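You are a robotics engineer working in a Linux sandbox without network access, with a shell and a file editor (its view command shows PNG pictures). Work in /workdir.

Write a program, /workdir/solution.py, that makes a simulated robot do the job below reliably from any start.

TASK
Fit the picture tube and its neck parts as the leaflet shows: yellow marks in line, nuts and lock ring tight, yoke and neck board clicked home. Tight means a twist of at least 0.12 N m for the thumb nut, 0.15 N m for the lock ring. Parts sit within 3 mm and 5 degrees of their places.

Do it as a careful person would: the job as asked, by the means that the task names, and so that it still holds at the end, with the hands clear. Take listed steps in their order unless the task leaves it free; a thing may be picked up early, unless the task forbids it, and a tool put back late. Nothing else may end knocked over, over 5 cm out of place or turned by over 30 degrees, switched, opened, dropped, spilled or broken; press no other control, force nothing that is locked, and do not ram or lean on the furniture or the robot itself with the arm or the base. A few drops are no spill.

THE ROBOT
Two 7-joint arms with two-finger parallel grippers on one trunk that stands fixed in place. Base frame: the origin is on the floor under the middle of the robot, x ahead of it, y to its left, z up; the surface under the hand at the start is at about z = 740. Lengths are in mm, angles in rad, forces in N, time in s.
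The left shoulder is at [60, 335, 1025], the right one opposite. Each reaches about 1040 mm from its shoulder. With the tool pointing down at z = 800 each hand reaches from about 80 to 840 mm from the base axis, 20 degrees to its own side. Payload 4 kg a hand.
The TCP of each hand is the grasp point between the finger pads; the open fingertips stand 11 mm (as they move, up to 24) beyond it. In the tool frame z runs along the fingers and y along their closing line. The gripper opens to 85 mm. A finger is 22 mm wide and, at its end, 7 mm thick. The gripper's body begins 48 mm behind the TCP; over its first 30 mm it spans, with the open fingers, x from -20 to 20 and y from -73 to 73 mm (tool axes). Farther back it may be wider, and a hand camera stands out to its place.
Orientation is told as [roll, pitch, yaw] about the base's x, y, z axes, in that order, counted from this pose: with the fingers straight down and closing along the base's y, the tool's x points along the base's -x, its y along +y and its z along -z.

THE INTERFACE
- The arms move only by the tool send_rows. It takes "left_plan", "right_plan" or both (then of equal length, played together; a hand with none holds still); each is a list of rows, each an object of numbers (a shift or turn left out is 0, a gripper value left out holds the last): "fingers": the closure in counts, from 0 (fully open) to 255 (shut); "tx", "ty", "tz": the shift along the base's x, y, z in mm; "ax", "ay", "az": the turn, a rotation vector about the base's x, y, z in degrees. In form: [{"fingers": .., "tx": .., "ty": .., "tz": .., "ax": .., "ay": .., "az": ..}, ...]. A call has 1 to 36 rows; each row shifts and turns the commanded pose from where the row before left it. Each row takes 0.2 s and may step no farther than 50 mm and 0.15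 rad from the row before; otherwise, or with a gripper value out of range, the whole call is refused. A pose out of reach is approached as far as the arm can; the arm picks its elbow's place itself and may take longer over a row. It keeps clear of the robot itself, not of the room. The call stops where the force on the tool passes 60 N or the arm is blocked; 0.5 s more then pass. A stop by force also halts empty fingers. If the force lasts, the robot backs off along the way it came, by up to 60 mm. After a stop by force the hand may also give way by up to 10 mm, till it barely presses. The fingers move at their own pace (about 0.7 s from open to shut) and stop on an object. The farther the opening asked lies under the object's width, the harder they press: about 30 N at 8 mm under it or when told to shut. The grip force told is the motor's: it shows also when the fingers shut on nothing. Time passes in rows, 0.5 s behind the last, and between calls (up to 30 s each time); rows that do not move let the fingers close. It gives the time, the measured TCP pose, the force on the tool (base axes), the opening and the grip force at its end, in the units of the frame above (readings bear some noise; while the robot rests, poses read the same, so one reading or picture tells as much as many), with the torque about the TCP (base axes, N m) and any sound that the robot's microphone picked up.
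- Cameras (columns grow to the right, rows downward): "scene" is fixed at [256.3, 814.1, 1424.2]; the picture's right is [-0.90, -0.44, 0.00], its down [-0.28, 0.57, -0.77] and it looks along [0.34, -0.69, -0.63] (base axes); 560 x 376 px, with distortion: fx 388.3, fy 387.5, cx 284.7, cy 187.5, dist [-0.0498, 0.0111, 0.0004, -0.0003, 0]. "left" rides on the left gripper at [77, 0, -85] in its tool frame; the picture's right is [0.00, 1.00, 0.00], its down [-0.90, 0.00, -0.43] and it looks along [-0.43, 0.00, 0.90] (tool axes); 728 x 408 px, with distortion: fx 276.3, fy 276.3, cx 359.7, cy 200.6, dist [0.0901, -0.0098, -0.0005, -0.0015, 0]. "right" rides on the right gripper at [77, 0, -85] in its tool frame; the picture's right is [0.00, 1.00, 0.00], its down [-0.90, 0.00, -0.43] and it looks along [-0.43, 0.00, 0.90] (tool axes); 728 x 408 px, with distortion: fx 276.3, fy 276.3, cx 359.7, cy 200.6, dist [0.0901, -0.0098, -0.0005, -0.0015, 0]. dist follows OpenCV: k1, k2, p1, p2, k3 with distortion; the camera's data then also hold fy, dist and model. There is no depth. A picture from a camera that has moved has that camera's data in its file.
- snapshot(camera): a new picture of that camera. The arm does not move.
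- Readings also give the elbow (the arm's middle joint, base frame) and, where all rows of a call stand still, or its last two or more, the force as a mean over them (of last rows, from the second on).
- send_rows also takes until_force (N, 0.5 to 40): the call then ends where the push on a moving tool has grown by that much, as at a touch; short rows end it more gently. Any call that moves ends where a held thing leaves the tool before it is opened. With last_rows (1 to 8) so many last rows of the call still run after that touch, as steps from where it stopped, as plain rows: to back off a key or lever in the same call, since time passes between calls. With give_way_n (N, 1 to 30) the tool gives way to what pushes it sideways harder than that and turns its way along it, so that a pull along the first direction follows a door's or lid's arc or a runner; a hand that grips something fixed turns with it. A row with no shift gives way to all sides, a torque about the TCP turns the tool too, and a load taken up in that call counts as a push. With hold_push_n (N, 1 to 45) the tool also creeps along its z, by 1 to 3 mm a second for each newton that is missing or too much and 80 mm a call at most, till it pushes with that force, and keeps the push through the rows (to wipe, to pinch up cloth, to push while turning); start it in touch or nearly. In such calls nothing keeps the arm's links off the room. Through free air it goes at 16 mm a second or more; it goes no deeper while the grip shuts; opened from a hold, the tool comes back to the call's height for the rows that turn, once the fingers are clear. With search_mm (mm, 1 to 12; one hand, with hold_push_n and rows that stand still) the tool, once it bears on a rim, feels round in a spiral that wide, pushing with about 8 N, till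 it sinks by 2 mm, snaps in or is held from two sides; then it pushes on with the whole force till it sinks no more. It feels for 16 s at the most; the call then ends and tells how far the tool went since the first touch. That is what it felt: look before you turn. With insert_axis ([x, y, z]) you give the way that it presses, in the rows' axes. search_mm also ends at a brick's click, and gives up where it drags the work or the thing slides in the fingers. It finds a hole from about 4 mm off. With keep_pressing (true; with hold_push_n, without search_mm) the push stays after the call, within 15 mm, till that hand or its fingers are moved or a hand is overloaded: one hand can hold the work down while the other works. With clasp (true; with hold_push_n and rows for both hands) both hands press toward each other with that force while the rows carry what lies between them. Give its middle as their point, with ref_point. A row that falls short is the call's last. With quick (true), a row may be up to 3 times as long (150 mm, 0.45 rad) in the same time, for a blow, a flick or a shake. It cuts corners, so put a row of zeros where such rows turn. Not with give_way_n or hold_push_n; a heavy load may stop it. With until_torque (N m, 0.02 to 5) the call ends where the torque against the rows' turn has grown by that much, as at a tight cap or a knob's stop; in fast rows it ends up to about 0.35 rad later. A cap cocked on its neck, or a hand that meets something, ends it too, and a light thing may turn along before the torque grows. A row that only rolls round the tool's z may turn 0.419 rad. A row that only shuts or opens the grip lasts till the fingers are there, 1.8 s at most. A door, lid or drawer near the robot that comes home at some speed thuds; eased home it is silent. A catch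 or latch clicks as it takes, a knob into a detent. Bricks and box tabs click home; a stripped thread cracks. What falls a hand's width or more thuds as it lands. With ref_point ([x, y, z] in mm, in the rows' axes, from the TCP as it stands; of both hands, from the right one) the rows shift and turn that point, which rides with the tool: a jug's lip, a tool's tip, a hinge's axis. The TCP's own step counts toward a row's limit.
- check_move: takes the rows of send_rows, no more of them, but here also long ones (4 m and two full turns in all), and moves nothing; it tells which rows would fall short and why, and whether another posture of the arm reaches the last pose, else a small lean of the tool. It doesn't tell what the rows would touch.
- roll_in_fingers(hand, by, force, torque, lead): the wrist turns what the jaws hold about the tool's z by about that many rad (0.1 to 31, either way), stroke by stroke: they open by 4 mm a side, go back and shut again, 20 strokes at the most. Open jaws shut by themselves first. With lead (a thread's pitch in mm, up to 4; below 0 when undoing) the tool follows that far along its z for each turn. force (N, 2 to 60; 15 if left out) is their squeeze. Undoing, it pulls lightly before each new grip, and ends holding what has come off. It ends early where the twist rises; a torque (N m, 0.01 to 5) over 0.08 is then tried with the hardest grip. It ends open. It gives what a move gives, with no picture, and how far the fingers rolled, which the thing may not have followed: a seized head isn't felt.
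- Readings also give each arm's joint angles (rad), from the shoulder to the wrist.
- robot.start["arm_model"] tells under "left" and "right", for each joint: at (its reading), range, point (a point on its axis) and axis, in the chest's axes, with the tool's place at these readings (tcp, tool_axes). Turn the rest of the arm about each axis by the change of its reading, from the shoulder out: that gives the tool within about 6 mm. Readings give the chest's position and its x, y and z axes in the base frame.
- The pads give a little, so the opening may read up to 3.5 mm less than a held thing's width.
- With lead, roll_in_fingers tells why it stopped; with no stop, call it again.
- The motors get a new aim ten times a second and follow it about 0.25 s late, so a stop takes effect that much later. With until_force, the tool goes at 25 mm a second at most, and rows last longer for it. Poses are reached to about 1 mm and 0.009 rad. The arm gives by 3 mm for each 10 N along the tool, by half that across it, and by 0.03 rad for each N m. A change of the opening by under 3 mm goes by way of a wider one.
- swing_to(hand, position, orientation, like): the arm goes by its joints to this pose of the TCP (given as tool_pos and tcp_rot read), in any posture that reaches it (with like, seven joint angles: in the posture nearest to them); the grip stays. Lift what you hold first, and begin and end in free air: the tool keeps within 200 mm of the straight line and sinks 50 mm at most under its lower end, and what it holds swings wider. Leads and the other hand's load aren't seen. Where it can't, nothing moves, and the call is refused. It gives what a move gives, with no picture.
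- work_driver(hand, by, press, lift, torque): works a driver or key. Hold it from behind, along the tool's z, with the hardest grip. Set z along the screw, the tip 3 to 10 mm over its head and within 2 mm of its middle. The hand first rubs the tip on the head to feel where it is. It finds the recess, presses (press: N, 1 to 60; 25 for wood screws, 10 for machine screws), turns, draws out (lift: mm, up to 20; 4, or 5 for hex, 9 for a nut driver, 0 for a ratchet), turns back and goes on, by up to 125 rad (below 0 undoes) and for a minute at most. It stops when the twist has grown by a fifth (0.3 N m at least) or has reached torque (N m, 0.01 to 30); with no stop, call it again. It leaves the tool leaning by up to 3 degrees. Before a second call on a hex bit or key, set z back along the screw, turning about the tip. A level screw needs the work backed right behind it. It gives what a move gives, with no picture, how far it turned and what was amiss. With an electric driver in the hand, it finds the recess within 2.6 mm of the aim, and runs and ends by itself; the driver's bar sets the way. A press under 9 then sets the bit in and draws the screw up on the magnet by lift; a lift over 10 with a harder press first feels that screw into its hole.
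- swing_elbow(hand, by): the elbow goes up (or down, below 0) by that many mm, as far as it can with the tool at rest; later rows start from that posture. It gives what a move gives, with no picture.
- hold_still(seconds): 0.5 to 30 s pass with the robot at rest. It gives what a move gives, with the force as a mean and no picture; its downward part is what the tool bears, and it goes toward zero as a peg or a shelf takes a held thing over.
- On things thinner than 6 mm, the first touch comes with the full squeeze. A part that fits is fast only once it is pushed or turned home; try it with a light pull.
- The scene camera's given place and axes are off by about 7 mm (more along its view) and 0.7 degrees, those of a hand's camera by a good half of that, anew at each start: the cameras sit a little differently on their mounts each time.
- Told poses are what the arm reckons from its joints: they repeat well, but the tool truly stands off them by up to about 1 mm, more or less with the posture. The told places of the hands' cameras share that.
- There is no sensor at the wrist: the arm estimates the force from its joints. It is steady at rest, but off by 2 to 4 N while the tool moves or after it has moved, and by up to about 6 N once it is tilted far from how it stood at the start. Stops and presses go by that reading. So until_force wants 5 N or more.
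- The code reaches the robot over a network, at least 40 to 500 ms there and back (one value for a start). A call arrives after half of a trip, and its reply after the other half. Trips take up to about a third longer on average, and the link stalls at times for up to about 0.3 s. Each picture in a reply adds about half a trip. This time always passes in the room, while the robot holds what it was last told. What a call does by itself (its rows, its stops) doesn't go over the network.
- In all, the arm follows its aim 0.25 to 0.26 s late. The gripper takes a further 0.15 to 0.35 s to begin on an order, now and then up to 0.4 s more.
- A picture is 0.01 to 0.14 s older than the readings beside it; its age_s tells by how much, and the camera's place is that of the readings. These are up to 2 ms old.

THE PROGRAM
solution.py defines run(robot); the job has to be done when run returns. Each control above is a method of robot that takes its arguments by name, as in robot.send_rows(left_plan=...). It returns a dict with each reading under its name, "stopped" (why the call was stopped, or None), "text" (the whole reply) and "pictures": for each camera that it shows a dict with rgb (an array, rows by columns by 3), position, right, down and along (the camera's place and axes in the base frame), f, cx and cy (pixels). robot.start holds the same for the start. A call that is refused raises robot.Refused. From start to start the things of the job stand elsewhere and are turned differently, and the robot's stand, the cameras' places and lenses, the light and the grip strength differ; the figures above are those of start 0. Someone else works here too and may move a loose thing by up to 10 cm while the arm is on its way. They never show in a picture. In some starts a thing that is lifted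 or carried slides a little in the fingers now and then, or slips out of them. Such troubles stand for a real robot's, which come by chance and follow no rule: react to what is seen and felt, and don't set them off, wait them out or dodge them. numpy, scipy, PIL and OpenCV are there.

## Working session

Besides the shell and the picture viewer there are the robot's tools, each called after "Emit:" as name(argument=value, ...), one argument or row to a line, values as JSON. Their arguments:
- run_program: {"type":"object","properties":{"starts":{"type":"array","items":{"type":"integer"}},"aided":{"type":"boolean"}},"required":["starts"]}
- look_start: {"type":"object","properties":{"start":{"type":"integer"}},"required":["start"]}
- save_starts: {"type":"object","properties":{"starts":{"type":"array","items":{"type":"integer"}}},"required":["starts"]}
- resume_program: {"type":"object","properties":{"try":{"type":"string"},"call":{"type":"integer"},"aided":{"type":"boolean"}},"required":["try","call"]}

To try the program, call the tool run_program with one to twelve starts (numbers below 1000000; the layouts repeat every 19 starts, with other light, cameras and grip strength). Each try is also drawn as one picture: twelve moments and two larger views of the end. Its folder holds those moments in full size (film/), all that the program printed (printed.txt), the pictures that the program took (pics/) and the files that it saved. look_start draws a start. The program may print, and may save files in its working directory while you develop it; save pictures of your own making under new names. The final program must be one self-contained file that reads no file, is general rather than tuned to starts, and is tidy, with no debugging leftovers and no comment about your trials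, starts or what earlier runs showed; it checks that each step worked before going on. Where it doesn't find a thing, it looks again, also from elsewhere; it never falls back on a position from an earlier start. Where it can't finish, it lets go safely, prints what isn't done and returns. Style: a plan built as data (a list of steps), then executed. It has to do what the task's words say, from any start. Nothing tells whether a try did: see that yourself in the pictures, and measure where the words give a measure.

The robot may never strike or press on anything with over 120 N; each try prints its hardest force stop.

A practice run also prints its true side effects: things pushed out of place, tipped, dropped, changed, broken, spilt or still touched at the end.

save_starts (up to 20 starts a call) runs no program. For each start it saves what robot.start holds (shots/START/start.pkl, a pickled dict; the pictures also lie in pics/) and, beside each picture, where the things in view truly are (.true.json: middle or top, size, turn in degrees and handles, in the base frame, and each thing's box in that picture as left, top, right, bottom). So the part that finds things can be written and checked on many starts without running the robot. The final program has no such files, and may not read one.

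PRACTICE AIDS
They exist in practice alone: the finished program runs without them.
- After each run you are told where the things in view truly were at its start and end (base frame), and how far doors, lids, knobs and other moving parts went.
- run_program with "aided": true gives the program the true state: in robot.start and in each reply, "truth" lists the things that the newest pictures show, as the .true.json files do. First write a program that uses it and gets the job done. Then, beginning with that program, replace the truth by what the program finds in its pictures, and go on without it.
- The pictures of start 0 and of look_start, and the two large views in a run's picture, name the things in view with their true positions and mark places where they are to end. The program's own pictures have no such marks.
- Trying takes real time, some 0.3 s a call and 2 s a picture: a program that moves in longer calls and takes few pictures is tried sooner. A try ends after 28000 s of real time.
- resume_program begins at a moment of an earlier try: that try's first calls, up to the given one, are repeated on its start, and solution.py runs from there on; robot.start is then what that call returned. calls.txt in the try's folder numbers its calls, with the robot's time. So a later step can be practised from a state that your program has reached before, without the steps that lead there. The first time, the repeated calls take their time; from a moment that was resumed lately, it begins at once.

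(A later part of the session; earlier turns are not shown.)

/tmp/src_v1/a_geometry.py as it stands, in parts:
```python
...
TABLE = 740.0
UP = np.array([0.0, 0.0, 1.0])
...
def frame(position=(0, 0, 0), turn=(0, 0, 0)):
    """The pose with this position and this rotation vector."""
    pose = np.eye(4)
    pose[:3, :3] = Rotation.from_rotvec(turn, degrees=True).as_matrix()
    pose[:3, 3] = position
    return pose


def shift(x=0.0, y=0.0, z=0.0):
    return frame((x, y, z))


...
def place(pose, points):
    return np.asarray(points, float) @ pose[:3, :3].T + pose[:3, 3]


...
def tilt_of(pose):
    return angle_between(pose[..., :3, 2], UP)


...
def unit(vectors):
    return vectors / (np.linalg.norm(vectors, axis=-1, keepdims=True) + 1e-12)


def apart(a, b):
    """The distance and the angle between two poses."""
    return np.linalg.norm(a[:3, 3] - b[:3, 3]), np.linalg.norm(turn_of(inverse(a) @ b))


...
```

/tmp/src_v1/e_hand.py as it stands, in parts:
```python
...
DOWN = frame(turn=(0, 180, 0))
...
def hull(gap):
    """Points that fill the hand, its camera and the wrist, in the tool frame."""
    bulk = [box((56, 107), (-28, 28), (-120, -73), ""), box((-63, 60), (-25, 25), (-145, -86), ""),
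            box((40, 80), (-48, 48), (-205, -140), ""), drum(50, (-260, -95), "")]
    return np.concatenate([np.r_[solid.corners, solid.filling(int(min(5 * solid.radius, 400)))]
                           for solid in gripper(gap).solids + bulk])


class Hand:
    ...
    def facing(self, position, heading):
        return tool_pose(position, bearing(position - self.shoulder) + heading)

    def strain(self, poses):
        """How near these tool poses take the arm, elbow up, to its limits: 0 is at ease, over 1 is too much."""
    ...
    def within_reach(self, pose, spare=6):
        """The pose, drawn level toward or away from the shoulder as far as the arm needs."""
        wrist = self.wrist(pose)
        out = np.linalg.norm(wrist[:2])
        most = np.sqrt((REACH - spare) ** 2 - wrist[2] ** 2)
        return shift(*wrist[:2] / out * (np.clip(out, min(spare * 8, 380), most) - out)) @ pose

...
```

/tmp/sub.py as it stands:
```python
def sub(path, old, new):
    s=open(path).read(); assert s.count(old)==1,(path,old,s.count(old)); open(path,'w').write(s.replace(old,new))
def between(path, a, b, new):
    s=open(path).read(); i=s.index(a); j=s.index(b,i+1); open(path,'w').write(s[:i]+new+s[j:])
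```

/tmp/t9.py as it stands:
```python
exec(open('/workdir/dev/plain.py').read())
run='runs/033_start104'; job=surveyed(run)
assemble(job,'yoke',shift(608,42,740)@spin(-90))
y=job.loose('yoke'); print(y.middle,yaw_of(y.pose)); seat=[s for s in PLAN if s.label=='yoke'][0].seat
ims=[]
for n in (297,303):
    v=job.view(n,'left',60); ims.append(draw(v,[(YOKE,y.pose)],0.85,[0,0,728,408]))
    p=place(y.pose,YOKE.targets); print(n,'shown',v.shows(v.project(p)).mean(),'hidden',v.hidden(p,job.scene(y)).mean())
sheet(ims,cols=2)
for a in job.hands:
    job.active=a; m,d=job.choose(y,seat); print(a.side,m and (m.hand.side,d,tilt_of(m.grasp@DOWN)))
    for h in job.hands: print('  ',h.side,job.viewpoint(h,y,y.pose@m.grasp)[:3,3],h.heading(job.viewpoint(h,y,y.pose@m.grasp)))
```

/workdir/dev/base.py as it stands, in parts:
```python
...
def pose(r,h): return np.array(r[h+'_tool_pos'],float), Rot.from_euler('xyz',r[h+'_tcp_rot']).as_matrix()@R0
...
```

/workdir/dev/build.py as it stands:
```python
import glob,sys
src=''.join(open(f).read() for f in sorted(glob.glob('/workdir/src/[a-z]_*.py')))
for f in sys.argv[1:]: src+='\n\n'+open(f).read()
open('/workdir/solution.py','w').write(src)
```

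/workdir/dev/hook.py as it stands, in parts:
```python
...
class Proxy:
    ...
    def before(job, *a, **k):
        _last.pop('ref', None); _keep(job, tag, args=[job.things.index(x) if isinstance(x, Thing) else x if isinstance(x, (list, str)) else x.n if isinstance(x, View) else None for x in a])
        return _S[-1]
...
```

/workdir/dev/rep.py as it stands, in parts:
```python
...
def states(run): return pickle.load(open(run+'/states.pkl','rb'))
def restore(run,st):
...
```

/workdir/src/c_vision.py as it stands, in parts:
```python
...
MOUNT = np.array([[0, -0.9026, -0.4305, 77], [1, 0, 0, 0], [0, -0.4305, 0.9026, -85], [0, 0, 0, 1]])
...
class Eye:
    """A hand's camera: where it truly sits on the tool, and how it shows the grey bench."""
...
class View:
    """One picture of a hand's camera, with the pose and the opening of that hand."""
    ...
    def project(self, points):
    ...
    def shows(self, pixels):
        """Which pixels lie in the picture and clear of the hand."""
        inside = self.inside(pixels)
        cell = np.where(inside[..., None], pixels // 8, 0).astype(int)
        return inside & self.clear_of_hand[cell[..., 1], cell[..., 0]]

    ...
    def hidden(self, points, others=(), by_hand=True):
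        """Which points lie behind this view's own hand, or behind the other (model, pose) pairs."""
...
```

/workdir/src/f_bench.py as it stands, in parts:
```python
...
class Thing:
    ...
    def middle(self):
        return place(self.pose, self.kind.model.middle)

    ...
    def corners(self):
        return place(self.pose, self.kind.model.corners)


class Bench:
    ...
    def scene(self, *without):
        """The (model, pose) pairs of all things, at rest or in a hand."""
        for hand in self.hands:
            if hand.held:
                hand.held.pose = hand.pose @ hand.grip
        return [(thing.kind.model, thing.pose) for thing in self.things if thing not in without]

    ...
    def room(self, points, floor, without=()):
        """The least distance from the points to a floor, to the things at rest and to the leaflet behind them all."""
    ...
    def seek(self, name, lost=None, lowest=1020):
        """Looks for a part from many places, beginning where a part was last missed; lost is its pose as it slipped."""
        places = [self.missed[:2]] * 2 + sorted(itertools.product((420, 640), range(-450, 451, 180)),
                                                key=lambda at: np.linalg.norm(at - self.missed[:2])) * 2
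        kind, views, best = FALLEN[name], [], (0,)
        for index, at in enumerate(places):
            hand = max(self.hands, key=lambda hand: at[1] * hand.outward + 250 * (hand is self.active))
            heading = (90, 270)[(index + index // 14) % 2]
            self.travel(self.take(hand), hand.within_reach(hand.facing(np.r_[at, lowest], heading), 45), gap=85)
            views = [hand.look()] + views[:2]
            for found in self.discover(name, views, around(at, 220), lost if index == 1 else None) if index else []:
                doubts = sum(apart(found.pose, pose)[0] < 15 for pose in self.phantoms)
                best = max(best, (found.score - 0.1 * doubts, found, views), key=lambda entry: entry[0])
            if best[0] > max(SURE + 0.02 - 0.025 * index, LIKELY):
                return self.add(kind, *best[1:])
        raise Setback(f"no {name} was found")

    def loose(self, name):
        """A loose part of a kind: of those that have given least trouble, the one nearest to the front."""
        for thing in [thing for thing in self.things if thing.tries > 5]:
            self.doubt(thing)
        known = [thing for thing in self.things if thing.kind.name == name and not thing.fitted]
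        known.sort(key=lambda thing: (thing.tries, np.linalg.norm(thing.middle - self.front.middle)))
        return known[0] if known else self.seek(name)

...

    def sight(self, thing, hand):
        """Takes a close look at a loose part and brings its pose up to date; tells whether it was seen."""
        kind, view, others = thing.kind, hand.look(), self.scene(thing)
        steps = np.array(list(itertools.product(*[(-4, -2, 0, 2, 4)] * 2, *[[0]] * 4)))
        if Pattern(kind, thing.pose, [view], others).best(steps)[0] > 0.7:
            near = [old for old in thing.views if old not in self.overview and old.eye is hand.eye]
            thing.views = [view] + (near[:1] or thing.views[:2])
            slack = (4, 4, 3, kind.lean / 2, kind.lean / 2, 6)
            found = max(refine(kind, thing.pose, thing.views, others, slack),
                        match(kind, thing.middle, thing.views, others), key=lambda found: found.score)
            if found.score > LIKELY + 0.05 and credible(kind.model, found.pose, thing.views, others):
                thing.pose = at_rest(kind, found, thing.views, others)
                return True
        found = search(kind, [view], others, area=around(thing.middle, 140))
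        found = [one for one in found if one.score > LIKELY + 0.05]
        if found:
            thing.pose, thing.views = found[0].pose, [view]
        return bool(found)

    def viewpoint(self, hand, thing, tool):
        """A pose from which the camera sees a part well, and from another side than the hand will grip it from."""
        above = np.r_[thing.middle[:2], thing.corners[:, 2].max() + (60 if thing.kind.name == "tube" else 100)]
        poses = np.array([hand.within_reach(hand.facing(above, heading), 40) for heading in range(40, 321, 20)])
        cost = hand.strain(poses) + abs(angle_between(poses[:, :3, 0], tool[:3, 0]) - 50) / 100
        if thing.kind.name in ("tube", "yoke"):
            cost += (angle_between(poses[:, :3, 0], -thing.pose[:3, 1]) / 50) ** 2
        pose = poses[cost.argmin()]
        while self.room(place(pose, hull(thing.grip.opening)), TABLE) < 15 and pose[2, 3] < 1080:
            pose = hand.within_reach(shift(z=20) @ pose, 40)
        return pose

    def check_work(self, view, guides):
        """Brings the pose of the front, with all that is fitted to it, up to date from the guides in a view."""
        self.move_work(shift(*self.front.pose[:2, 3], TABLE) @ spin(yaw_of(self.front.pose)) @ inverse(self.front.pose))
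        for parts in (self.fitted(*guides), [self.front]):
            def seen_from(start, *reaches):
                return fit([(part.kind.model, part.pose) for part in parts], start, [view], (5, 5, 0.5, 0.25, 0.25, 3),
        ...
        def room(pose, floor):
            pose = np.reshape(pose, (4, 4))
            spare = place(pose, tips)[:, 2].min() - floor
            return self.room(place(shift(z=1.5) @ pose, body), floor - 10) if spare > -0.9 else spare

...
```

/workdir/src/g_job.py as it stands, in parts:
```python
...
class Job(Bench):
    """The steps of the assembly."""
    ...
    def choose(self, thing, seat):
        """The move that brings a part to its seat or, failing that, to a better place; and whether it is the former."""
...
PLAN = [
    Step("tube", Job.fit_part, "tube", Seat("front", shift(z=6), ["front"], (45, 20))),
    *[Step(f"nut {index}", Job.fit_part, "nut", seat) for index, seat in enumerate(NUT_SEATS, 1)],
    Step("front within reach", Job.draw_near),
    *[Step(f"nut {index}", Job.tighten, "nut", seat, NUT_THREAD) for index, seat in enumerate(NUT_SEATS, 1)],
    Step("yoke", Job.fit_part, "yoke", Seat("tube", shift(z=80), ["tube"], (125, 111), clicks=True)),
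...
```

View /workdir/dev/w.png

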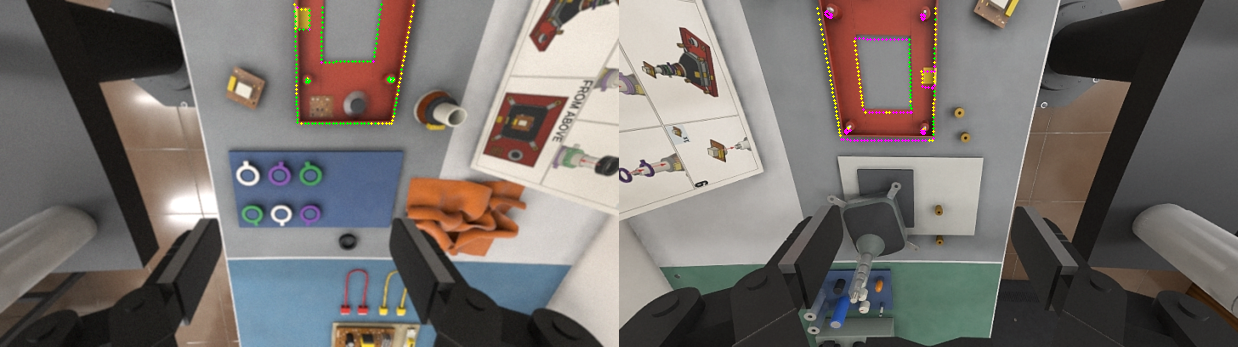

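```bash
cd /workdir; cp -r src /tmp/src_v2; cat > /tmp/e6.py <<'EOF'
exec(open('/tmp/sub.py').read())
between('src/f_bench.py','    def viewpoint(','        cost = hand.strain(poses) + abs(angle','''    def viewpoint(self, hand, thing, tool):
        """A pose from which the camera sees a part well, and from another side than the hand will grip it from.

        The hand leans toward a part that it can't get above, and stays higher over one that it has missed before.
        """
        top = np.r_[thing.middle[:2], thing.corners[:, 2].max()]
        above = top + UP * (60 if thing.kind.name == "tube" else 100 + 40 * self.doubts(thing.pose))

        def leant(lean, heading):
            return frame(top, lean * unit(np.cross(top - hand.shoulder, UP))) @ hand.facing(above, heading)

        def short(pose):
            return apart(pose, hand.within_reach(pose, 40))[0]

        lean = min((0, 10, 20, 30), key=lambda lean: lean + max(short(leant(lean, 180)), 60))
        poses = np.array([hand.within_reach(leant(lean, heading), 40) for heading in range(40, 321, 20)])
''')
sub('src/f_bench.py','''            return frame(top, lean * unit(np.cross(top - hand.shoulder, UP))) @ hand.facing(above, heading)
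''','''            about = frame(top, lean * unit(np.cross(top - hand.shoulder, UP))) @ shift(*-top)
            return about @ hand.facing(above, heading)
''')
sub('src/f_bench.py','''                doubts = sum(apart(found.pose, pose)[0] < 15 for pose in self.phantoms)
                best = max(best, (found.score - 0.1 * doubts, found, views), key=lambda entry: entry[0])
''','''                best = max(best, (found.score - 0.1 * self.doubts(found.pose), found, views), key=lambda one: one[0])
''')
sub('src/f_bench.py','''    def sight(self, thing, hand):''','''    def doubts(self, pose):
        """How often, up to twice, a part has been doubted at this place."""
        return min(sum(apart(pose, phantom)[0] < 15 for phantom in self.phantoms), 2)

    def sight(self, thing, hand):''')
EOF
python3 /tmp/e6.py; awk 'length>120' src/*.py; cat > /tmp/t11.py <<'EOF'
exec(open('/workdir/dev/rep.py').read())
old={}; 
for f in sorted(glob.glob('/tmp/src_v2/[a-z]_*.py')): exec(open(f).read(),old)
def shown(job,h,pose,t):
    c=pose@MOUNT; v=View(Eye(),dict(rgb=np.zeros((408,728,3)),right=c[:3,0],down=c[:3,1],along=c[:3,2],position=c[:3,3],f=276.3,cx=359.7,cy=200.6,dist=[0.09,-0.01,0,0,0]),60)
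    p=place(t.pose,t.kind.model.targets); return (v.shows(v.project(p))&~v.hidden(p,job.scene(t))).mean()
n=0
for run in sys.argv[1:]:
    sts=states(run)
    for st in sts:
        if st['tag']!='step' or PLAN[st['step']].action is not Job.fit_part: continue
        job=restore(run,st); step=PLAN[st['step']]
        known=[t for t in job.things if t.kind.name==step.part and not t.fitted]
        if not known or job.active.held: continue
        t=job.loose(step.part)
        for a in job.hands:
            job.active=a; m,d=job.choose(t,step.seat)
            if not m or m.hand is not a: continue
            tool=t.pose@m.grasp; p=job.viewpoint(a,t,tool); q=old['Bench'].viewpoint(job,a,t,tool); n+=1
            s,so=shown(job,a,p,t),shown(job,a,q,t)
            if apart(p,q)[0]>1 or s<0.85: print(run[5:],step.label,a.side[0],t.middle.round()[:2],'lean %.0f z%.0f shown %.2f (was %.2f) strain %.2f (%.2f) room %.0f'%(tilt_of(p@DOWN),p[2,3],s,so,a.strain(p),a.strain(q),job.room(place(p,hull(60)),TABLE)),flush=True)
print(n)
EOF
(timeout 280 python3 /tmp/t11.py runs/020_* runs/021_* runs/025_start8[01] > /tmp/o5.txt 2>&1 &); timeout 280 python3 /tmp/t11.py runs/028_* runs/029_start8*; python3 /tmp/t9.py | tail -6; cat /tmp/o5.txt
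```

```text
028_start76 yoke r [799. -47.] lean 10 z912 shown 1.00 (was 1.00) strain 0.38 (0.38) room 147
028_start78 nut 3 r [676. 184.] lean 10 z863 shown 1.00 (was 0.53) strain 0.37 (0.37) room 99
029_start85 yoke r [758. -88.] lean 10 z912 shown 1.00 (was 1.00) strain 0.37 (0.38) room 121
029_start85 yoke l [758. -88.] lean 20 z908 shown 1.00 (was 0.22) strain 0.38 (0.38) room 50
111
right ('right', True, np.float64(23.999999999999975))
   right [728.15 -99.88 912.08] 80.0
   left [716.68 -61.39 907.57] 120.00000000000001
left ('left', True, np.float64(23.999999999999975))
   right [728.15 -99.88 912.08] 80.0
   left [716.68 -61.39 907.57] 140.0
021_start32 yoke l [768. 186.] lean 10 z912 shown 1.00 (was 1.00) strain 0.33 (0.37) room 99
021_start41 nut 1 r [744.  32.] lean 10 z979 shown 1.00 (was 1.00) strain 0.38 (0.38) room 24
021_start41 nut 1 l [744.  32.] lean 10 z859 shown 1.00 (was 1.00) strain 0.38 (0.37) room 31
021_start41 lock ring r [ 823. -169.] lean 10 z850 shown 1.00 (was 0.98) strain 0.37 (0.37) room 86
021_start41 neck board r [781. -63.] lean 10 z867 shown 1.00 (was 0.71) strain 0.38 (0.38) room 42
021_start41 neck board l [781. -63.] lean 20 z862 shown 1.00 (was 0.06) strain 0.38 (0.38) room 26
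130
```

```bash
cd /workdir && python3 dev/build.py; python3 -c "exec(open('solution.py').read())" && wc -l solution.py && diff /tmp/clean_v2.py solution.py
```

```text
1906 solution.py
1266,1267c1266
<                 doubts = sum(apart(found.pose, pose)[0] < 15 for pose in self.phantoms)
<                 best = max(best, (found.score - 0.1 * doubts, found, views), key=lambda entry: entry[0])
---
>                 best = max(best, (found.score - 0.1 * self.doubts(found.pose), found, views), key=lambda one: one[0])
1288a1288,1291
>     def doubts(self, pose):
>         """How often, up to twice, a part has been doubted at this place."""
>         return min(sum(apart(pose, phantom)[0] < 15 for phantom in self.phantoms), 2)
> 
1309,1311c1312,1327
<         """A pose from which the camera sees a part well, and from another side than the hand will grip it from."""
<         above = np.r_[thing.middle[:2], thing.corners[:, 2].max() + (60 if thing.kind.name == "tube" else 100)]
<         poses = np.array([hand.within_reach(hand.facing(above, heading), 40) for heading in range(40, 321, 20)])
---
>         """A pose from which the camera sees a part well, and from another side than the hand will grip it from.
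> 
>         The hand leans toward a part that it can't get above, and stays higher over one that it has missed before.
>         """
>         top = np.r_[thing.middle[:2], thing.corners[:, 2].max()]
>         above = top + UP * (60 if thing.kind.name == "tube" else 100 + 40 * self.doubts(thing.pose))
> 
>         def leant(lean, heading):
>             about = frame(top, lean * unit(np.cross(top - hand.shoulder, UP))) @ shift(*-top)
>             return about @ hand.facing(above, heading)
> 
>         def short(pose):
>             return apart(pose, hand.within_reach(pose, 40))[0]
> 
>         lean = min((0, 10, 20, 30), key=lambda lean: lean + max(short(leant(lean, 180)), 60))
>         poses = np.array([hand.within_reach(leant(lean, heading), 40) for heading in range(40, 321, 20)])
```

```bash
cd /workdir && cp solution.py /tmp/clean_v3.py && rm -rf /tmp/src_v3 && cp -r src /tmp/src_v3
```

```text
(no output)
```

Emit:
run_program(
  starts=[123,108,109,110],
)

```text
start 123: the program ran to its end; ended at 1251 s after 506 calls; force stops 0; side effects: none; picture: runs/034_start123/film.png
truly, at the start (base frame, mm): television front middle [608.0, 16.0, 760.0], turned -90.0 degrees; picture tube middle [641.0, 326.0, 846.0], turned 103.0 degrees; purple magnet ring middle [491.0, -206.0, 758.0], turned 80.0 degrees; purple magnet ring middle [549.0, -304.0, 758.0], turned -100.0 degrees; white magnet ring middle [430.0, -206.0, 758.0], turned 92.0 degrees; white magnet ring middle [490.0, -304.0, 758.0], turned -88.0 degrees; green magnet ring middle [431.0, -304.0, 758.0], turned -76.0 degrees; green magnet ring middle [549.0, -206.0, 758.0], turned 104.0 degrees; thumb nut middle [508.0, 387.0, 749.0], turned 66.0 degrees; thumb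 nut middle [470.0, 143.0, 749.0], turned -79.0 degrees; thumb nut middle [513.0, 300.0, 757.0], turned -24.0 degrees; thumb nut middle [484.0, 98.0, 749.0], turned -116.0 degrees; deflection yoke middle [759.0, -87.0, 777.0], turned 0.0 degrees; lock ring middle [637.0, -387.0, 746.0], turned 42.0 degrees; neck board middle [441.0, -54.0, 754.0], turned -115.0 degrees; ring board middle [560.0, -255.0, 749.0], turned -90.0 degrees
truly, at the end (base frame, mm): television front middle [607.0, 15.0, 760.0], turned -90.0 degrees; picture tube middle [607.0, 39.0, 839.0], turned -90.0 degrees; purple magnet ring middle [608.0, 34.0, 864.0], turned -71.0 degrees; purple magnet ring middle [611.0, 38.0, 868.0], turned -11.0 degrees; white magnet ring middle [610.0, 43.0, 872.0], turned 51.0 degrees; white magnet ring middle [605.0, 43.0, 876.0], turned 110.0 degrees; green magnet ring middle [604.0, 36.0, 884.0], turned -130.0 degrees; green magnet ring middle [602.0, 40.0, 880.0], turned 170.0 degrees; thumb nut middle [670.0, 120.0, 777.0], turned -1.0 degrees; thumb nut middle [542.0, 119.0, 777.0], turned -111.0 degrees; thumb nut middle [543.0, -41.0, 777.0], turned -92.0 degrees; thumb nut middle [671.0, -40.0, 777.0], turned -172.0 degrees; deflection yoke middle [607.0, 39.0, 863.0], turned -90.0 degrees; lock ring middle [607.0, 39.0, 892.0], turned 71.0 degrees; neck board middle [607.0, 39.0, 936.0], turned -89.0 degrees; pilot bulb middle [650.0, 510.0, 765.0], turned -90.0 degrees
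Done.

start 108: the program ran to its end; ended at 1249 s after 516 calls; force stops 0; side effects: none; picture: runs/034_start108/film.png
truly, at the start (base frame, mm): television front middle [600.0, 110.0, 760.0], turned -90.0 degrees; picture tube middle [609.0, 451.0, 846.0], turned -153.0 degrees; purple magnet ring middle [491.0, -106.0, 758.0], turned 80.0 degrees; purple magnet ring middle [549.0, -204.0, 758.0], turned -100.0 degrees; white magnet ring middle [430.0, -106.0, 758.0], turned 92.0 degrees; white magnet ring middle [490.0, -204.0, 758.0], turned -88.0 degrees; green magnet ring middle [431.0, -204.0, 758.0], turned -76.0 degrees; green magnet ring middle [549.0, -106.0, 758.0], turned 104.0 degrees; thumb nut middle [457.0, 326.0, 757.0], turned 144.0 degrees; thumb nut middle [707.0, 265.0, 749.0], turned 14.0 degrees; thumb nut middle [382.0, 185.0, 749.0], turned -23.0 degrees; thumb nut middle [448.0, 275.0, 749.0], turned -160.0 degrees; deflection yoke middle [767.0, 187.0, 777.0], turned 100.0 degrees; lock ring middle [569.0, -294.0, 746.0], turned 151.0 degrees; neck board middle [679.0, -56.0, 759.0], turned 0.0 degrees; ring board middle [560.0, -155.0, 749.0], turned -90.0 degrees
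truly, at the end (base frame, mm): television front middle [598.0, 110.0, 760.0], turned -90.0 degrees; picture tube middle [599.0, 135.0, 839.0], turned -91.0 degrees; purple magnet ring middle [601.0, 131.0, 864.0], turned -71.0 degrees; purple magnet ring middle [603.0, 135.0, 868.0], turned -11.0 degrees; white magnet ring middle [602.0, 139.0, 872.0], turned 49.0 degrees; white magnet ring middle [597.0, 140.0, 876.0], turned 109.0 degrees; green magnet ring middle [595.0, 131.0, 884.0], turned -132.0 degrees; green magnet ring middle [594.0, 136.0, 880.0], turned 169.0 degrees; thumb nut middle [662.0, 215.0, 777.0], turned 101.0 degrees; thumb nut middle [662.0, 55.0, 777.0], turned -36.0 degrees; thumb nut middle [534.0, 215.0, 777.0], turned -30.0 degrees; thumb nut middle [534.0, 55.0, 777.0], turned 157.0 degrees; deflection yoke middle [599.0, 135.0, 863.0], turned -91.0 degrees; lock ring middle [599.0, 135.0, 892.0], turned -138.0 degrees; neck board middle [599.0, 135.0, 936.0], turned -90.0 degrees; tube board middle [556.0, 394.0, 747.0], turned -87.0 degrees
Done.

start 109: the program ran to its end; ended at 1281 s after 533 calls; force stops 0; side effects: none; picture: runs/034_start109/film.png
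truly, at the start (base frame, mm): television front middle [588.0, 61.0, 760.0], turned 177.0 degrees; picture tube middle [619.0, 344.0, 846.0], turned -168.0 degrees; purple magnet ring middle [441.0, -156.0, 758.0], turned 80.0 degrees; purple magnet ring middle [499.0, -254.0, 758.0], turned -100.0 degrees; white magnet ring middle [380.0, -156.0, 758.0], turned 92.0 degrees; white magnet ring middle [440.0, -254.0, 758.0], turned -88.0 degrees; green magnet ring middle [381.0, -254.0, 758.0], turned -76.0 degrees; green magnet ring middle [499.0, -156.0, 758.0], turned 104.0 degrees; thumb nut middle [543.0, 222.0, 749.0], turned 152.0 degrees; thumb nut middle [466.0, 393.0, 757.0], turned 10.0 degrees; thumb nut middle [485.0, 460.0, 749.0], turned 25.0 degrees; thumb nut middle [409.0, 16.0, 749.0], turned 157.0 degrees; deflection yoke middle [639.0, -134.0, 785.0], turned 146.0 degrees; lock ring middle [561.0, -268.0, 754.0], turned 170.0 degrees; neck board middle [480.0, -332.0, 754.0], turned 0.0 degrees; tube board middle [520.0, 330.0, 747.0], turned -90.0 degrees
truly, at the end (base frame, mm): television front middle [580.0, 63.0, 760.0], turned 177.0 degrees; picture tube middle [605.0, 61.0, 839.0], turned 176.0 degrees; purple magnet ring middle [601.0, 59.0, 864.0], turned -163.0 degrees; purple magnet ring middle [604.0, 56.0, 868.0], turned -103.0 degrees; white magnet ring middle [608.0, 58.0, 872.0], turned -45.0 degrees; white magnet ring middle [609.0, 62.0, 876.0], turned 15.0 degrees; green magnet ring middle [601.0, 64.0, 884.0], turned 135.0 degrees; green magnet ring middle [606.0, 65.0, 880.0], turned 75.0 degrees; thumb nut middle [521.0, 3.0, 777.0], turned 108.0 degrees; thumb nut middle [529.0, 130.0, 777.0], turned -50.0 degrees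; thumb nut middle [681.0, -7.0, 777.0], turned -103.0 degrees; thumb nut middle [688.0, 121.0, 777.0], turned 159.0 degrees; deflection yoke middle [605.0, 61.0, 863.0], turned 176.0 degrees; lock ring middle [605.0, 61.0, 892.0], turned 164.0 degrees; neck board middle [605.0, 61.0, 936.0], turned 176.0 degrees; pilot bulb middle [600.0, 560.0, 765.0], turned -90.0 degrees
green ring 1: the green ring didn't go home
Done.

start 110: the program ran to its end; ended at 8599 s after 1158 calls; force stops 0; side effects: none; picture: runs/034_start110/film.png
truly, at the start (base frame, mm): television front middle [650.0, 60.0, 760.0], turned -90.0 degrees; picture tube middle [651.0, 340.0, 846.0], turned -84.0 degrees; purple magnet ring middle [539.0, -164.0, 758.0], turned 80.0 degrees; purple magnet ring middle [597.0, -263.0, 758.0], turned -100.0 degrees; white magnet ring middle [478.0, -164.0, 758.0], turned 92.0 degrees; white magnet ring middle [538.0, -263.0, 758.0], turned -88.0 degrees; green magnet ring middle [479.0, -263.0, 758.0], turned -76.0 degrees; green magnet ring middle [597.0, -164.0, 758.0], turned 104.0 degrees; thumb nut middle [535.0, 471.0, 749.0], turned -25.0 degrees; thumb nut middle [549.0, 380.0, 757.0], turned 115.0 degrees; thumb nut middle [791.0, 105.0, 749.0], turned 50.0 degrees; thumb nut middle [510.0, 194.0, 749.0], turned -90.0 degrees; deflection yoke middle [805.0, -44.0, 777.0], turned -115.0 degrees; lock ring middle [717.0, -130.0, 754.0], turned -18.0 degrees; neck board middle [519.0, -63.0, 754.0], turned 165.0 degrees; tube board middle [601.0, 335.0, 747.0], turned -84.0 degrees
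truly, at the end (base frame, mm): television front middle [634.0, 99.0, 760.0], turned -90.0 degrees; picture tube middle [634.0, 124.0, 839.0], turned -90.0 degrees; purple magnet ring middle [539.0, -164.0, 758.0], turned 80.0 degrees; purple magnet ring middle [597.0, -263.0, 758.0], turned -100.0 degrees; white magnet ring middle [478.0, -164.0, 758.0], turned 92.0 degrees; white magnet ring middle [538.0, -263.0, 758.0], turned -88.0 degrees; green magnet ring middle [479.0, -263.0, 758.0], turned -76.0 degrees; green magnet ring middle [597.0, -164.0, 758.0], turned 104.0 degrees; thumb nut middle [570.0, 44.0, 777.0], turned 23.0 degrees; thumb nut middle [571.0, 204.0, 777.0], turned -123.0 degrees; deflection yoke middle [634.0, 124.0, 863.0], turned -75.0 degrees; lock ring middle [717.0, -130.0, 754.0], turned -18.0 degrees; neck board middle [519.0, -63.0, 754.0], turned 165.0 degrees; pilot bulb middle [700.0, 560.0, 765.0], turned -90.0 degrees; tube board middle [601.0, 335.0, 747.0], turned -84.0 degrees; red plug middle [697.0, -568.0, 745.0], turned -85.0 degrees
yoke: the yoke doesn't sit in its place
yoke: no yoke was found
yoke: no yoke was found
yoke: no yoke was found
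yoke: no yoke was found
yoke: no yoke was found
yoke: no yoke was found
yoke: no yoke was found
yoke: no yoke was found
yoke: no yoke was found
yoke: no yoke was found
yoke: no yoke was found
yoke: no yoke was found
yoke: no yoke was found
yoke: no yoke was found
Not done: yoke (fit_part), purple ring 1 (fit_part), purple ring 2 (fit_part), white ring 1 (fit_part), white ring 2 (fit_part), green ring 1 (fit_part), green ring 2 (fit_part), lock ring (fit_part), lock ring (tighten), neck board (fit_part)
```

```bash
cd /workdir && sed -n 1235,1420p solution.py
```

```text
    def add(self, kind, found, views):
        middle = place(found.pose, kind.model.middle)
        self.things.append(Thing(kind, found.pose, showing(views, middle, self.scene())))
        return self.things[-1]

    def spot(self, name, views, wanted=1):
        """Adds the parts of a kind that the views show and that weren't known yet."""
        kind = KINDS[name]
        return [self.add(kind, found, views) for found in search(kind, views, self.scene(), wanted)[:wanted]]

    def discover(self, name, views, area, lost):
        """Where the views may show a part: standing as usual, lying anyhow where nothing lay at first, or caught."""
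        found = search(KINDS[name], views, self.scene(), area=area)
        if lost is not None:
            found += caught(FALLEN[name], lost, views, self.scene())
        if not any(one.score > SURE + 0.08 for one in found):
            found += search(FALLEN[name], views, self.scene(), area=area, earlier=self.overview)
        return found

    def seek(self, name, lost=None, lowest=1020):
        """Looks for a part from many places, beginning where a part was last missed; lost is its pose as it slipped."""
        places = [self.missed[:2]] * 2 + sorted(itertools.product((420, 640), range(-450, 451, 180)),
                                                key=lambda at: np.linalg.norm(at - self.missed[:2])) * 2
        kind, views, best = FALLEN[name], [], (0,)
        for index, at in enumerate(places):
            hand = max(self.hands, key=lambda hand: at[1] * hand.outward + 250 * (hand is self.active))
            heading = (90, 270)[(index + index // 14) % 2]
            self.travel(self.take(hand), hand.within_reach(hand.facing(np.r_[at, lowest], heading), 45), gap=85)
            views = [hand.look()] + views[:2]
            for found in self.discover(name, views, around(at, 220), lost if index == 1 else None) if index else []:
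                best = max(best, (found.score - 0.1 * self.doubts(found.pose), found, views), key=lambda one: one[0])
            if best[0] > max(SURE + 0.02 - 0.025 * index, LIKELY):
                return self.add(kind, *best[1:])
        raise Setback(f"no {name} was found")

    def loose(self, name):
        """A loose part of a kind: of those that have given least trouble, the one nearest to the front."""
        for thing in [thing for thing in self.things if thing.tries > 5]:
            self.doubt(thing)
        known = [thing for thing in self.things if thing.kind.name == name and not thing.fitted]
        known.sort(key=lambda thing: (thing.tries, np.linalg.norm(thing.middle - self.front.middle)))
        return known[0] if known else self.seek(name)

    def forget(self, thing):
        self.missed = thing.middle
        self.things.remove(thing)

    def doubt(self, thing):
        """Forgets a part that may never have been there; it counts for less when it seems to be seen there again."""
        self.phantoms.append(thing.pose)
        self.forget(thing)

    def doubts(self, pose):
        """How often, up to twice, a part has been doubted at this place."""
        return min(sum(apart(pose, phantom)[0] < 15 for phantom in self.phantoms), 2)

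    def sight(self, thing, hand):
        """Takes a close look at a loose part and brings its pose up to date; tells whether it was seen."""
        kind, view, others = thing.kind, hand.look(), self.scene(thing)
        steps = np.array(list(itertools.product(*[(-4, -2, 0, 2, 4)] * 2, *[[0]] * 4)))
        if Pattern(kind, thing.pose, [view], others).best(steps)[0] > 0.7:
            near = [old for old in thing.views if old not in self.overview and old.eye is hand.eye]
            thing.views = [view] + (near[:1] or thing.views[:2])
            slack = (4, 4, 3, kind.lean / 2, kind.lean / 2, 6)
            found = max(refine(kind, thing.pose, thing.views, others, slack),
                        match(kind, thing.middle, thing.views, others), key=lambda found: found.score)
            if found.score > LIKELY + 0.05 and credible(kind.model, found.pose, thing.views, others):
                thing.pose = at_rest(kind, found, thing.views, others)
                return True
        found = search(kind, [view], others, area=around(thing.middle, 140))
        found = [one for one in found if one.score > LIKELY + 0.05]
        if found:
            thing.pose, thing.views = found[0].pose, [view]
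        return bool(found)

    def viewpoint(self, hand, thing, tool):
        """A pose from which the camera sees a part well, and from another side than the hand will grip it from.

        The hand leans toward a part that it can't get above, and stays higher over one that it has missed before.
        """
        top = np.r_[thing.middle[:2], thing.corners[:, 2].max()]
        above = top + UP * (60 if thing.kind.name == "tube" else 100 + 40 * self.doubts(thing.pose))

        def leant(lean, heading):
            about = frame(top, lean * unit(np.cross(top - hand.shoulder, UP))) @ shift(*-top)
            return about @ hand.facing(above, heading)

        def short(pose):
            return apart(pose, hand.within_reach(pose, 40))[0]

        lean = min((0, 10, 20, 30), key=lambda lean: lean + max(short(leant(lean, 180)), 60))
        poses = np.array([hand.within_reach(leant(lean, heading), 40) for heading in range(40, 321, 20)])
        cost = hand.strain(poses) + abs(angle_between(poses[:, :3, 0], tool[:3, 0]) - 50) / 100
        if thing.kind.name in ("tube", "yoke"):
            cost += (angle_between(poses[:, :3, 0], -thing.pose[:3, 1]) / 50) ** 2
        pose = poses[cost.argmin()]
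        while self.room(place(pose, hull(thing.grip.opening)), TABLE) < 15 and pose[2, 3] < 1080:
            pose = hand.within_reach(shift(z=20) @ pose, 40)
        return pose

    def check_work(self, view, guides):
        """Brings the pose of the front, with all that is fitted to it, up to date from the guides in a view."""
        self.move_work(shift(*self.front.pose[:2, 3], TABLE) @ spin(yaw_of(self.front.pose)) @ inverse(self.front.pose))
        for parts in (self.fitted(*guides), [self.front]):
            def seen_from(start, *reaches):
                return fit([(part.kind.model, part.pose) for part in parts], start, [view], (5, 5, 0.5, 0.25, 0.25, 3),
                           self.scene(*parts), reaches, shift(*parts[0].middle))

            seen = seen_from(np.eye(4), 4, 3, 2, 2)
            for offset in ((0, 0), (8, 0), (-8, 0), (0, 8), (0, -8)) if seen.edges < 0.9 else ():
                wide = seen_from(shift(*offset), 10, 8, 6, 4, 3, 2, 2)
                seen = wide if wide.edges > seen.edges + 0.1 and wide.count > 0.8 * seen.count else seen
            if seen.edges > 0.45 and seen.edges * seen.count > 22:
                self.move_work(seen.pose)
                return
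        raise Astray("the front isn't where it was")

    def find_work(self, hand):
        """Looks from above for the front, which has been shifted with all that is fitted to it."""
        front, views = self.front, []
        for heading in (90, 180, 270):
            self.travel(hand, hand.within_reach(hand.facing(np.r_[front.middle[:2], 1090], heading), 35))
            views.append(hand.look())
        for reach, turn in ((120, 24), (50, 16), (20, 8), (8, 3)):
            across = np.linspace(-reach, reach, 21)
            steps = np.array(list(itertools.product(across, across, [0], [0], [0], np.linspace(-turn, turn, 7))))
            _, pose = Pattern(front.kind, front.pose, views, self.scene(front)).best(steps)
            self.move_work(pose @ inverse(front.pose))
        self.move_work(refine(front.kind, front.pose, views, self.scene(front), (5, 5, 0.1, 0.01, 0.01, 3)).pose
                       @ inverse(front.pose))

    def check_held(self, hand, view):
        """Brings the pose of the part in the fingers up to date, where the view shows it well enough."""
        thing = hand.held
        others, kind = self.scene(thing), thing.kind
        pivot = shift(*place(hand.pose, (0, 0, 20)))
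        across = hand.pose[:3, 1]
        sideways = unit(np.cross(across, thing.pose[:3, 2]))
        pivot[:3, :3] = np.c_[sideways, across, np.cross(sideways, across)]
        turning = 3 if kind.marked else 0.01
        found = refine_turned(kind, thing.pose, [view], others, (2, 0.4, 0.7, 0.5, 1.5, turning), pivot=pivot)
        if found.score < SURE:
            pose, spread = thing.pose, np.array([4, 0.2, 5, 0.3, 8, 2 * turning])
            for share in (1, 0.5):
                pose = Pattern(kind, pose, [view], others, pivot).climb(share * spread)
            slid = refine(kind, pose, [view], others, (3, 0.4, 3, 0.5, 4, turning), pivot=pivot)
            found = slid if slid.score > found.score + 0.05 and slid.edges > found.edges + 0.15 else found
        if found.score > 0.45:
            hand.grip = inverse(hand.pose) @ found.pose

    def bare(self, views, without=()):
        """For each place of GRID: how far it is from anything but bare bench and the things left out."""
        votes = 0
        for view in views:
            pixels = view.project(GRID)
            votes = votes + view.shows(pixels) * (view.like("bench", pixels) - 0.4)
        free = cv2.medianBlur((votes > 0.3).astype(np.uint8), 3) > 0
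        beyond = abs(place(inverse(self.front.pose), GRID) - FRONT.middle) - np.ptp(FRONT.corners, axis=0) / 2
        free[beyond[..., :2].max(axis=2) < 20] = self.front in without
        for thing in self.resting(*self.fitted()):
            radius = thing.kind.model.radius + 12 * (thing in without)
            free[np.linalg.norm((GRID - thing.middle)[..., :2], axis=2) < radius] = thing in without
        free[cells(self.reserved)] = False
        return 5 * cv2.distanceTransform(free.astype(np.uint8), cv2.DIST_L2, 5)

    # ------------------------------------------------------------------------------------------------ planning

    def plan(self, thing, goals, hover):
        """The easiest way to grip a part and bring it to one of the goals, from hover above that; or None."""
        if not goals:
            return None
        holder = [hand for hand in self.hands if hand.held is thing]
        holds, against = (inverse(holder[0].grip)[None], np.zeros(1)) if holder else grasps(thing.grip)
        starts, ends = thing.pose @ holds, np.array(goals)[:, None] @ holds
        against = against + np.maximum(np.maximum(tilt_of(starts @ DOWN), tilt_of(ends @ DOWN)) - 55, 0) / 10
        failed = sum(alike(starts, pose @ half, 25, 28) for grip, pose in thing.shunned if grip is thing.grip
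                     for half in yaws(180))
        options = []
        for hand in holder or self.hands:
            first, last = (np.maximum(hand.strain(poses), hand.strain(shift(z=lift) @ poses))
                           for poses, lift in ((starts, 35), (ends, hover)))
            first = (first + failed) * (not holder)
            cost = (against + first ** 2 + last ** 2 + abs(hand.heading(starts) - hand.heading(ends)) / 500
                    + 0.3 * (hand is not self.active) + 0.002 * np.arange(len(goals))[:, None])
            options += [(cost[goal, hold], goal, hold, hand) for goal, hold in np.argwhere((first < 1) & (last < 1))]
```

View /workdir/runs/034_start110/film.png

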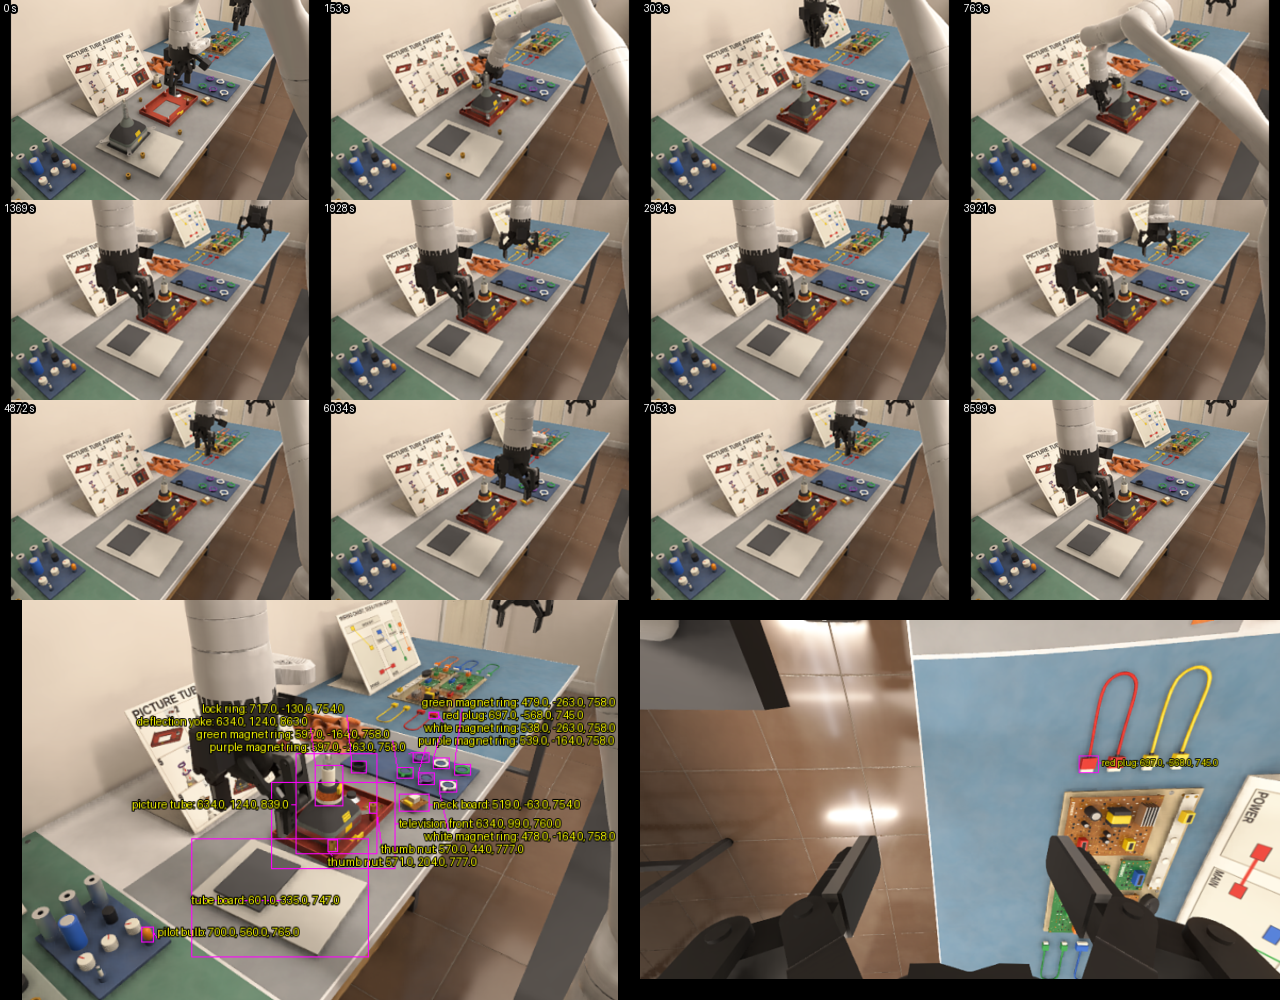

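```bash
cd /workdir && grep -n "def fit_part" -A75 solution.py; grep -n "doesn't sit in its place" -B25 -A5 solution.py | head -90
```

```text
1654:    def fit_part(self, step):
1655-        """Fetches a loose part and puts it on its seat, setting it down and gripping it anew where need be."""
1656-        for tries in range(5):
1657-            hand, thing = self.active, self.seated.get(step.label)
1658-            if thing in self.things:
1659-                turned = self.check_seated(hand, thing, step.seat)
1660-                if abs(turned) < 2.2 + 0.5 * tries:
1661-                    return
1662-                self.straighten(hand, thing, step.seat, turned)
1663-                continue
1664-            thing = hand.held or self.loose(step.part)
1665-            move, direct = self.choose(thing, step.seat) if hand.held else self.pick(thing, step.seat)
1666-            if direct:
1667-                self.put(move.hand, step.seat, move.goal)
1668-                self.seated[step.label] = thing
1669-            else:
1670-                self.set_down(self.active, move)
1671-        raise Setback(f"the {step.part} can't be brought to its seat")
1672-
1673-    # ----------------------------------------------------------------------------------------------- threading
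1674-
1675-    def sweep(self, hand, point, opening):
1676-        """The widest range of headings through which the upright hand can turn at a point."""
1677-        headings = np.arange(30, 331, 5)
1678-        poses = np.array([hand.facing(point, heading) for heading in headings])
1679-        easy = np.maximum(hand.strain(poses), hand.strain(shift(z=25) @ poses)) <= 1
1680-        clear = [ok and self.room(place(shift(z=2) @ pose, hull(opening)), TABLE) > 1.5
1681-                 for ok, pose in zip(easy, poses)]
1682-        runs = [[heading for heading, _ in run]
1683-                for ok, run in itertools.groupby(zip(headings, clear), lambda pair: pair[1]) if ok]
1684-        widest = max(runs, key=len, default=[0])
1685-        return widest[0], widest[-1]
1686-
1687-    def tighten(self, step):
1688-        """Screws a seated part down, stroke by stroke, till it holds against the twist."""
1689-        if self.seated[step.label] not in self.things:
1690-            self.fit_part(step)
1691-        thing, seat, thread = self.seated[step.label], step.seat, step.thread
1692-        reach = thing.grip.heights[0] + finger_tip(thing.grip.width)
1693-        sweeps = {hand: self.sweep(hand, place(thing.pose, (0, 0, reach)), thread.opening) for hand in self.hands}
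1694-        hand = max(self.hands, key=lambda hand: np.ptp(sweeps[hand]) + 40 * (hand is self.active))
1695-        low, high = sweeps[hand]
1696-        if high - low < 40:
1697-            raise Setback(f"no hand can turn the {step.label}")
1698-
1699-        def above():
1700-            return hand.facing(place(thing.pose, (0, 0, reach + 22)), high)
1701-
1702-        self.travel(self.take(hand), above(), gap=thing.grip.opening)
1703-        self.check_seated(hand, thing, seat)
1704-        self.travel(hand, above())
1705-        hand.settle(above())
1706-        if hand.move(shift(z=-22) @ hand.pose, step=5, until_force=8):
1707-            hand.move(shift(z=22) @ hand.pose)
1708-            raise Setback(f"the fingers can't get round the {step.label}")
1709-        try:
1710-            self.screw(hand, thing, seat, thread, high - low)
1711-        finally:
1712-            hand.fingers(thing.grip.opening)
1713-            hand.move(hand.within_reach(shift(z=25) @ hand.pose, 0), step=15)
1714-        self.check_seated(hand, thing, seat)
1715-
1716-    def screw(self, hand, thing, seat, thread, sweep):
1717-        """Turns a part down in long strokes, and tries it in short ones until it has resisted again and again.
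1718-
1719-        It resists when it stands still and its corners force the shut fingers apart, or when its twist stops the hand.
1720-        The arm's sense of twist is rough, so a stop counts less, and each free stroke takes one back.
1721-        """
1722-        def turning(angle, pace, lead=0.0):
1723-            rows = int(np.ceil(abs(angle) / pace))
1724-            return [{"az": angle / rows, "tz": lead * angle / rows / 360} for _ in range(rows)]
1725-
1726-        def to_go():
1727-            return (thing.pose[2, 3] - self.home(seat)[2, 3]) / thread.pitch * 360
1728-
1729-        high, narrowest, stops, slips = hand.heading(hand.pose), np.inf, 0, 0
1599-            self.check_held(hand, view)
1600-            self.check_work(view, seat.guides)
1601-        hand.settle(tool(seat.stops[-1]))
1602-        if not self.insert(hand, tool(0)[2, 3], seat):
1603-            rise = tool(seat.stops[0])[2, 3] - hand.pose[2, 3]
1604-            held_back = hand.move(shift(z=rise) @ hand.pose, step=4, until_force=12)
1605-            if not held_back:
1606-                raise Setback(f"the {thing.kind.name} didn't go home")
1607-        self.release(hand, seat.stops[0])
1608-        thing.pose, thing.fitted = self.front.pose @ within, True
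1609-
1610-    def check_seated(self, hand, thing, seat):
1611-        """Makes sure that a part sits in its place, from other sides if in doubt; tells how far it is turned."""
1612-        slack = (1, 1, 1, 1, 1, 3 if thing.kind.marked else 0.01)
1613-        for look in range(3):
1614-            if look:
1615-                self.travel(hand, self.viewpoint(hand, thing, hand.pose))
1616-            view = hand.look()
1617-            self.check_work(view, seat.guides)
1618-            found = refine_turned(thing.kind, thing.pose, [view], self.scene(thing), slack, pivot=thing.pose)
1619-            turned = yaw_of(inverse(thing.pose) @ found.pose) * seat.swivels
1620-            distance, angle = apart(thing.pose @ spin(turned), found.pose)
1621-            if found.score > 0.45 and distance < 3 and angle < 5:
1622-                return turned
1623-        self.forget(thing)
1624:        raise Setback(f"the {thing.kind.name} doesn't sit in its place")
1625-
1626-    def straighten(self, hand, thing, seat, turned):
1627-        """Grips a part on its seat as it was held before, and turns it back."""
1628-        tool = thing.pose @ spin(turned) @ inverse(hand.grip)
1629-        self.travel(hand, shift(z=12) @ tool, gap=thing.grip.opening)
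```

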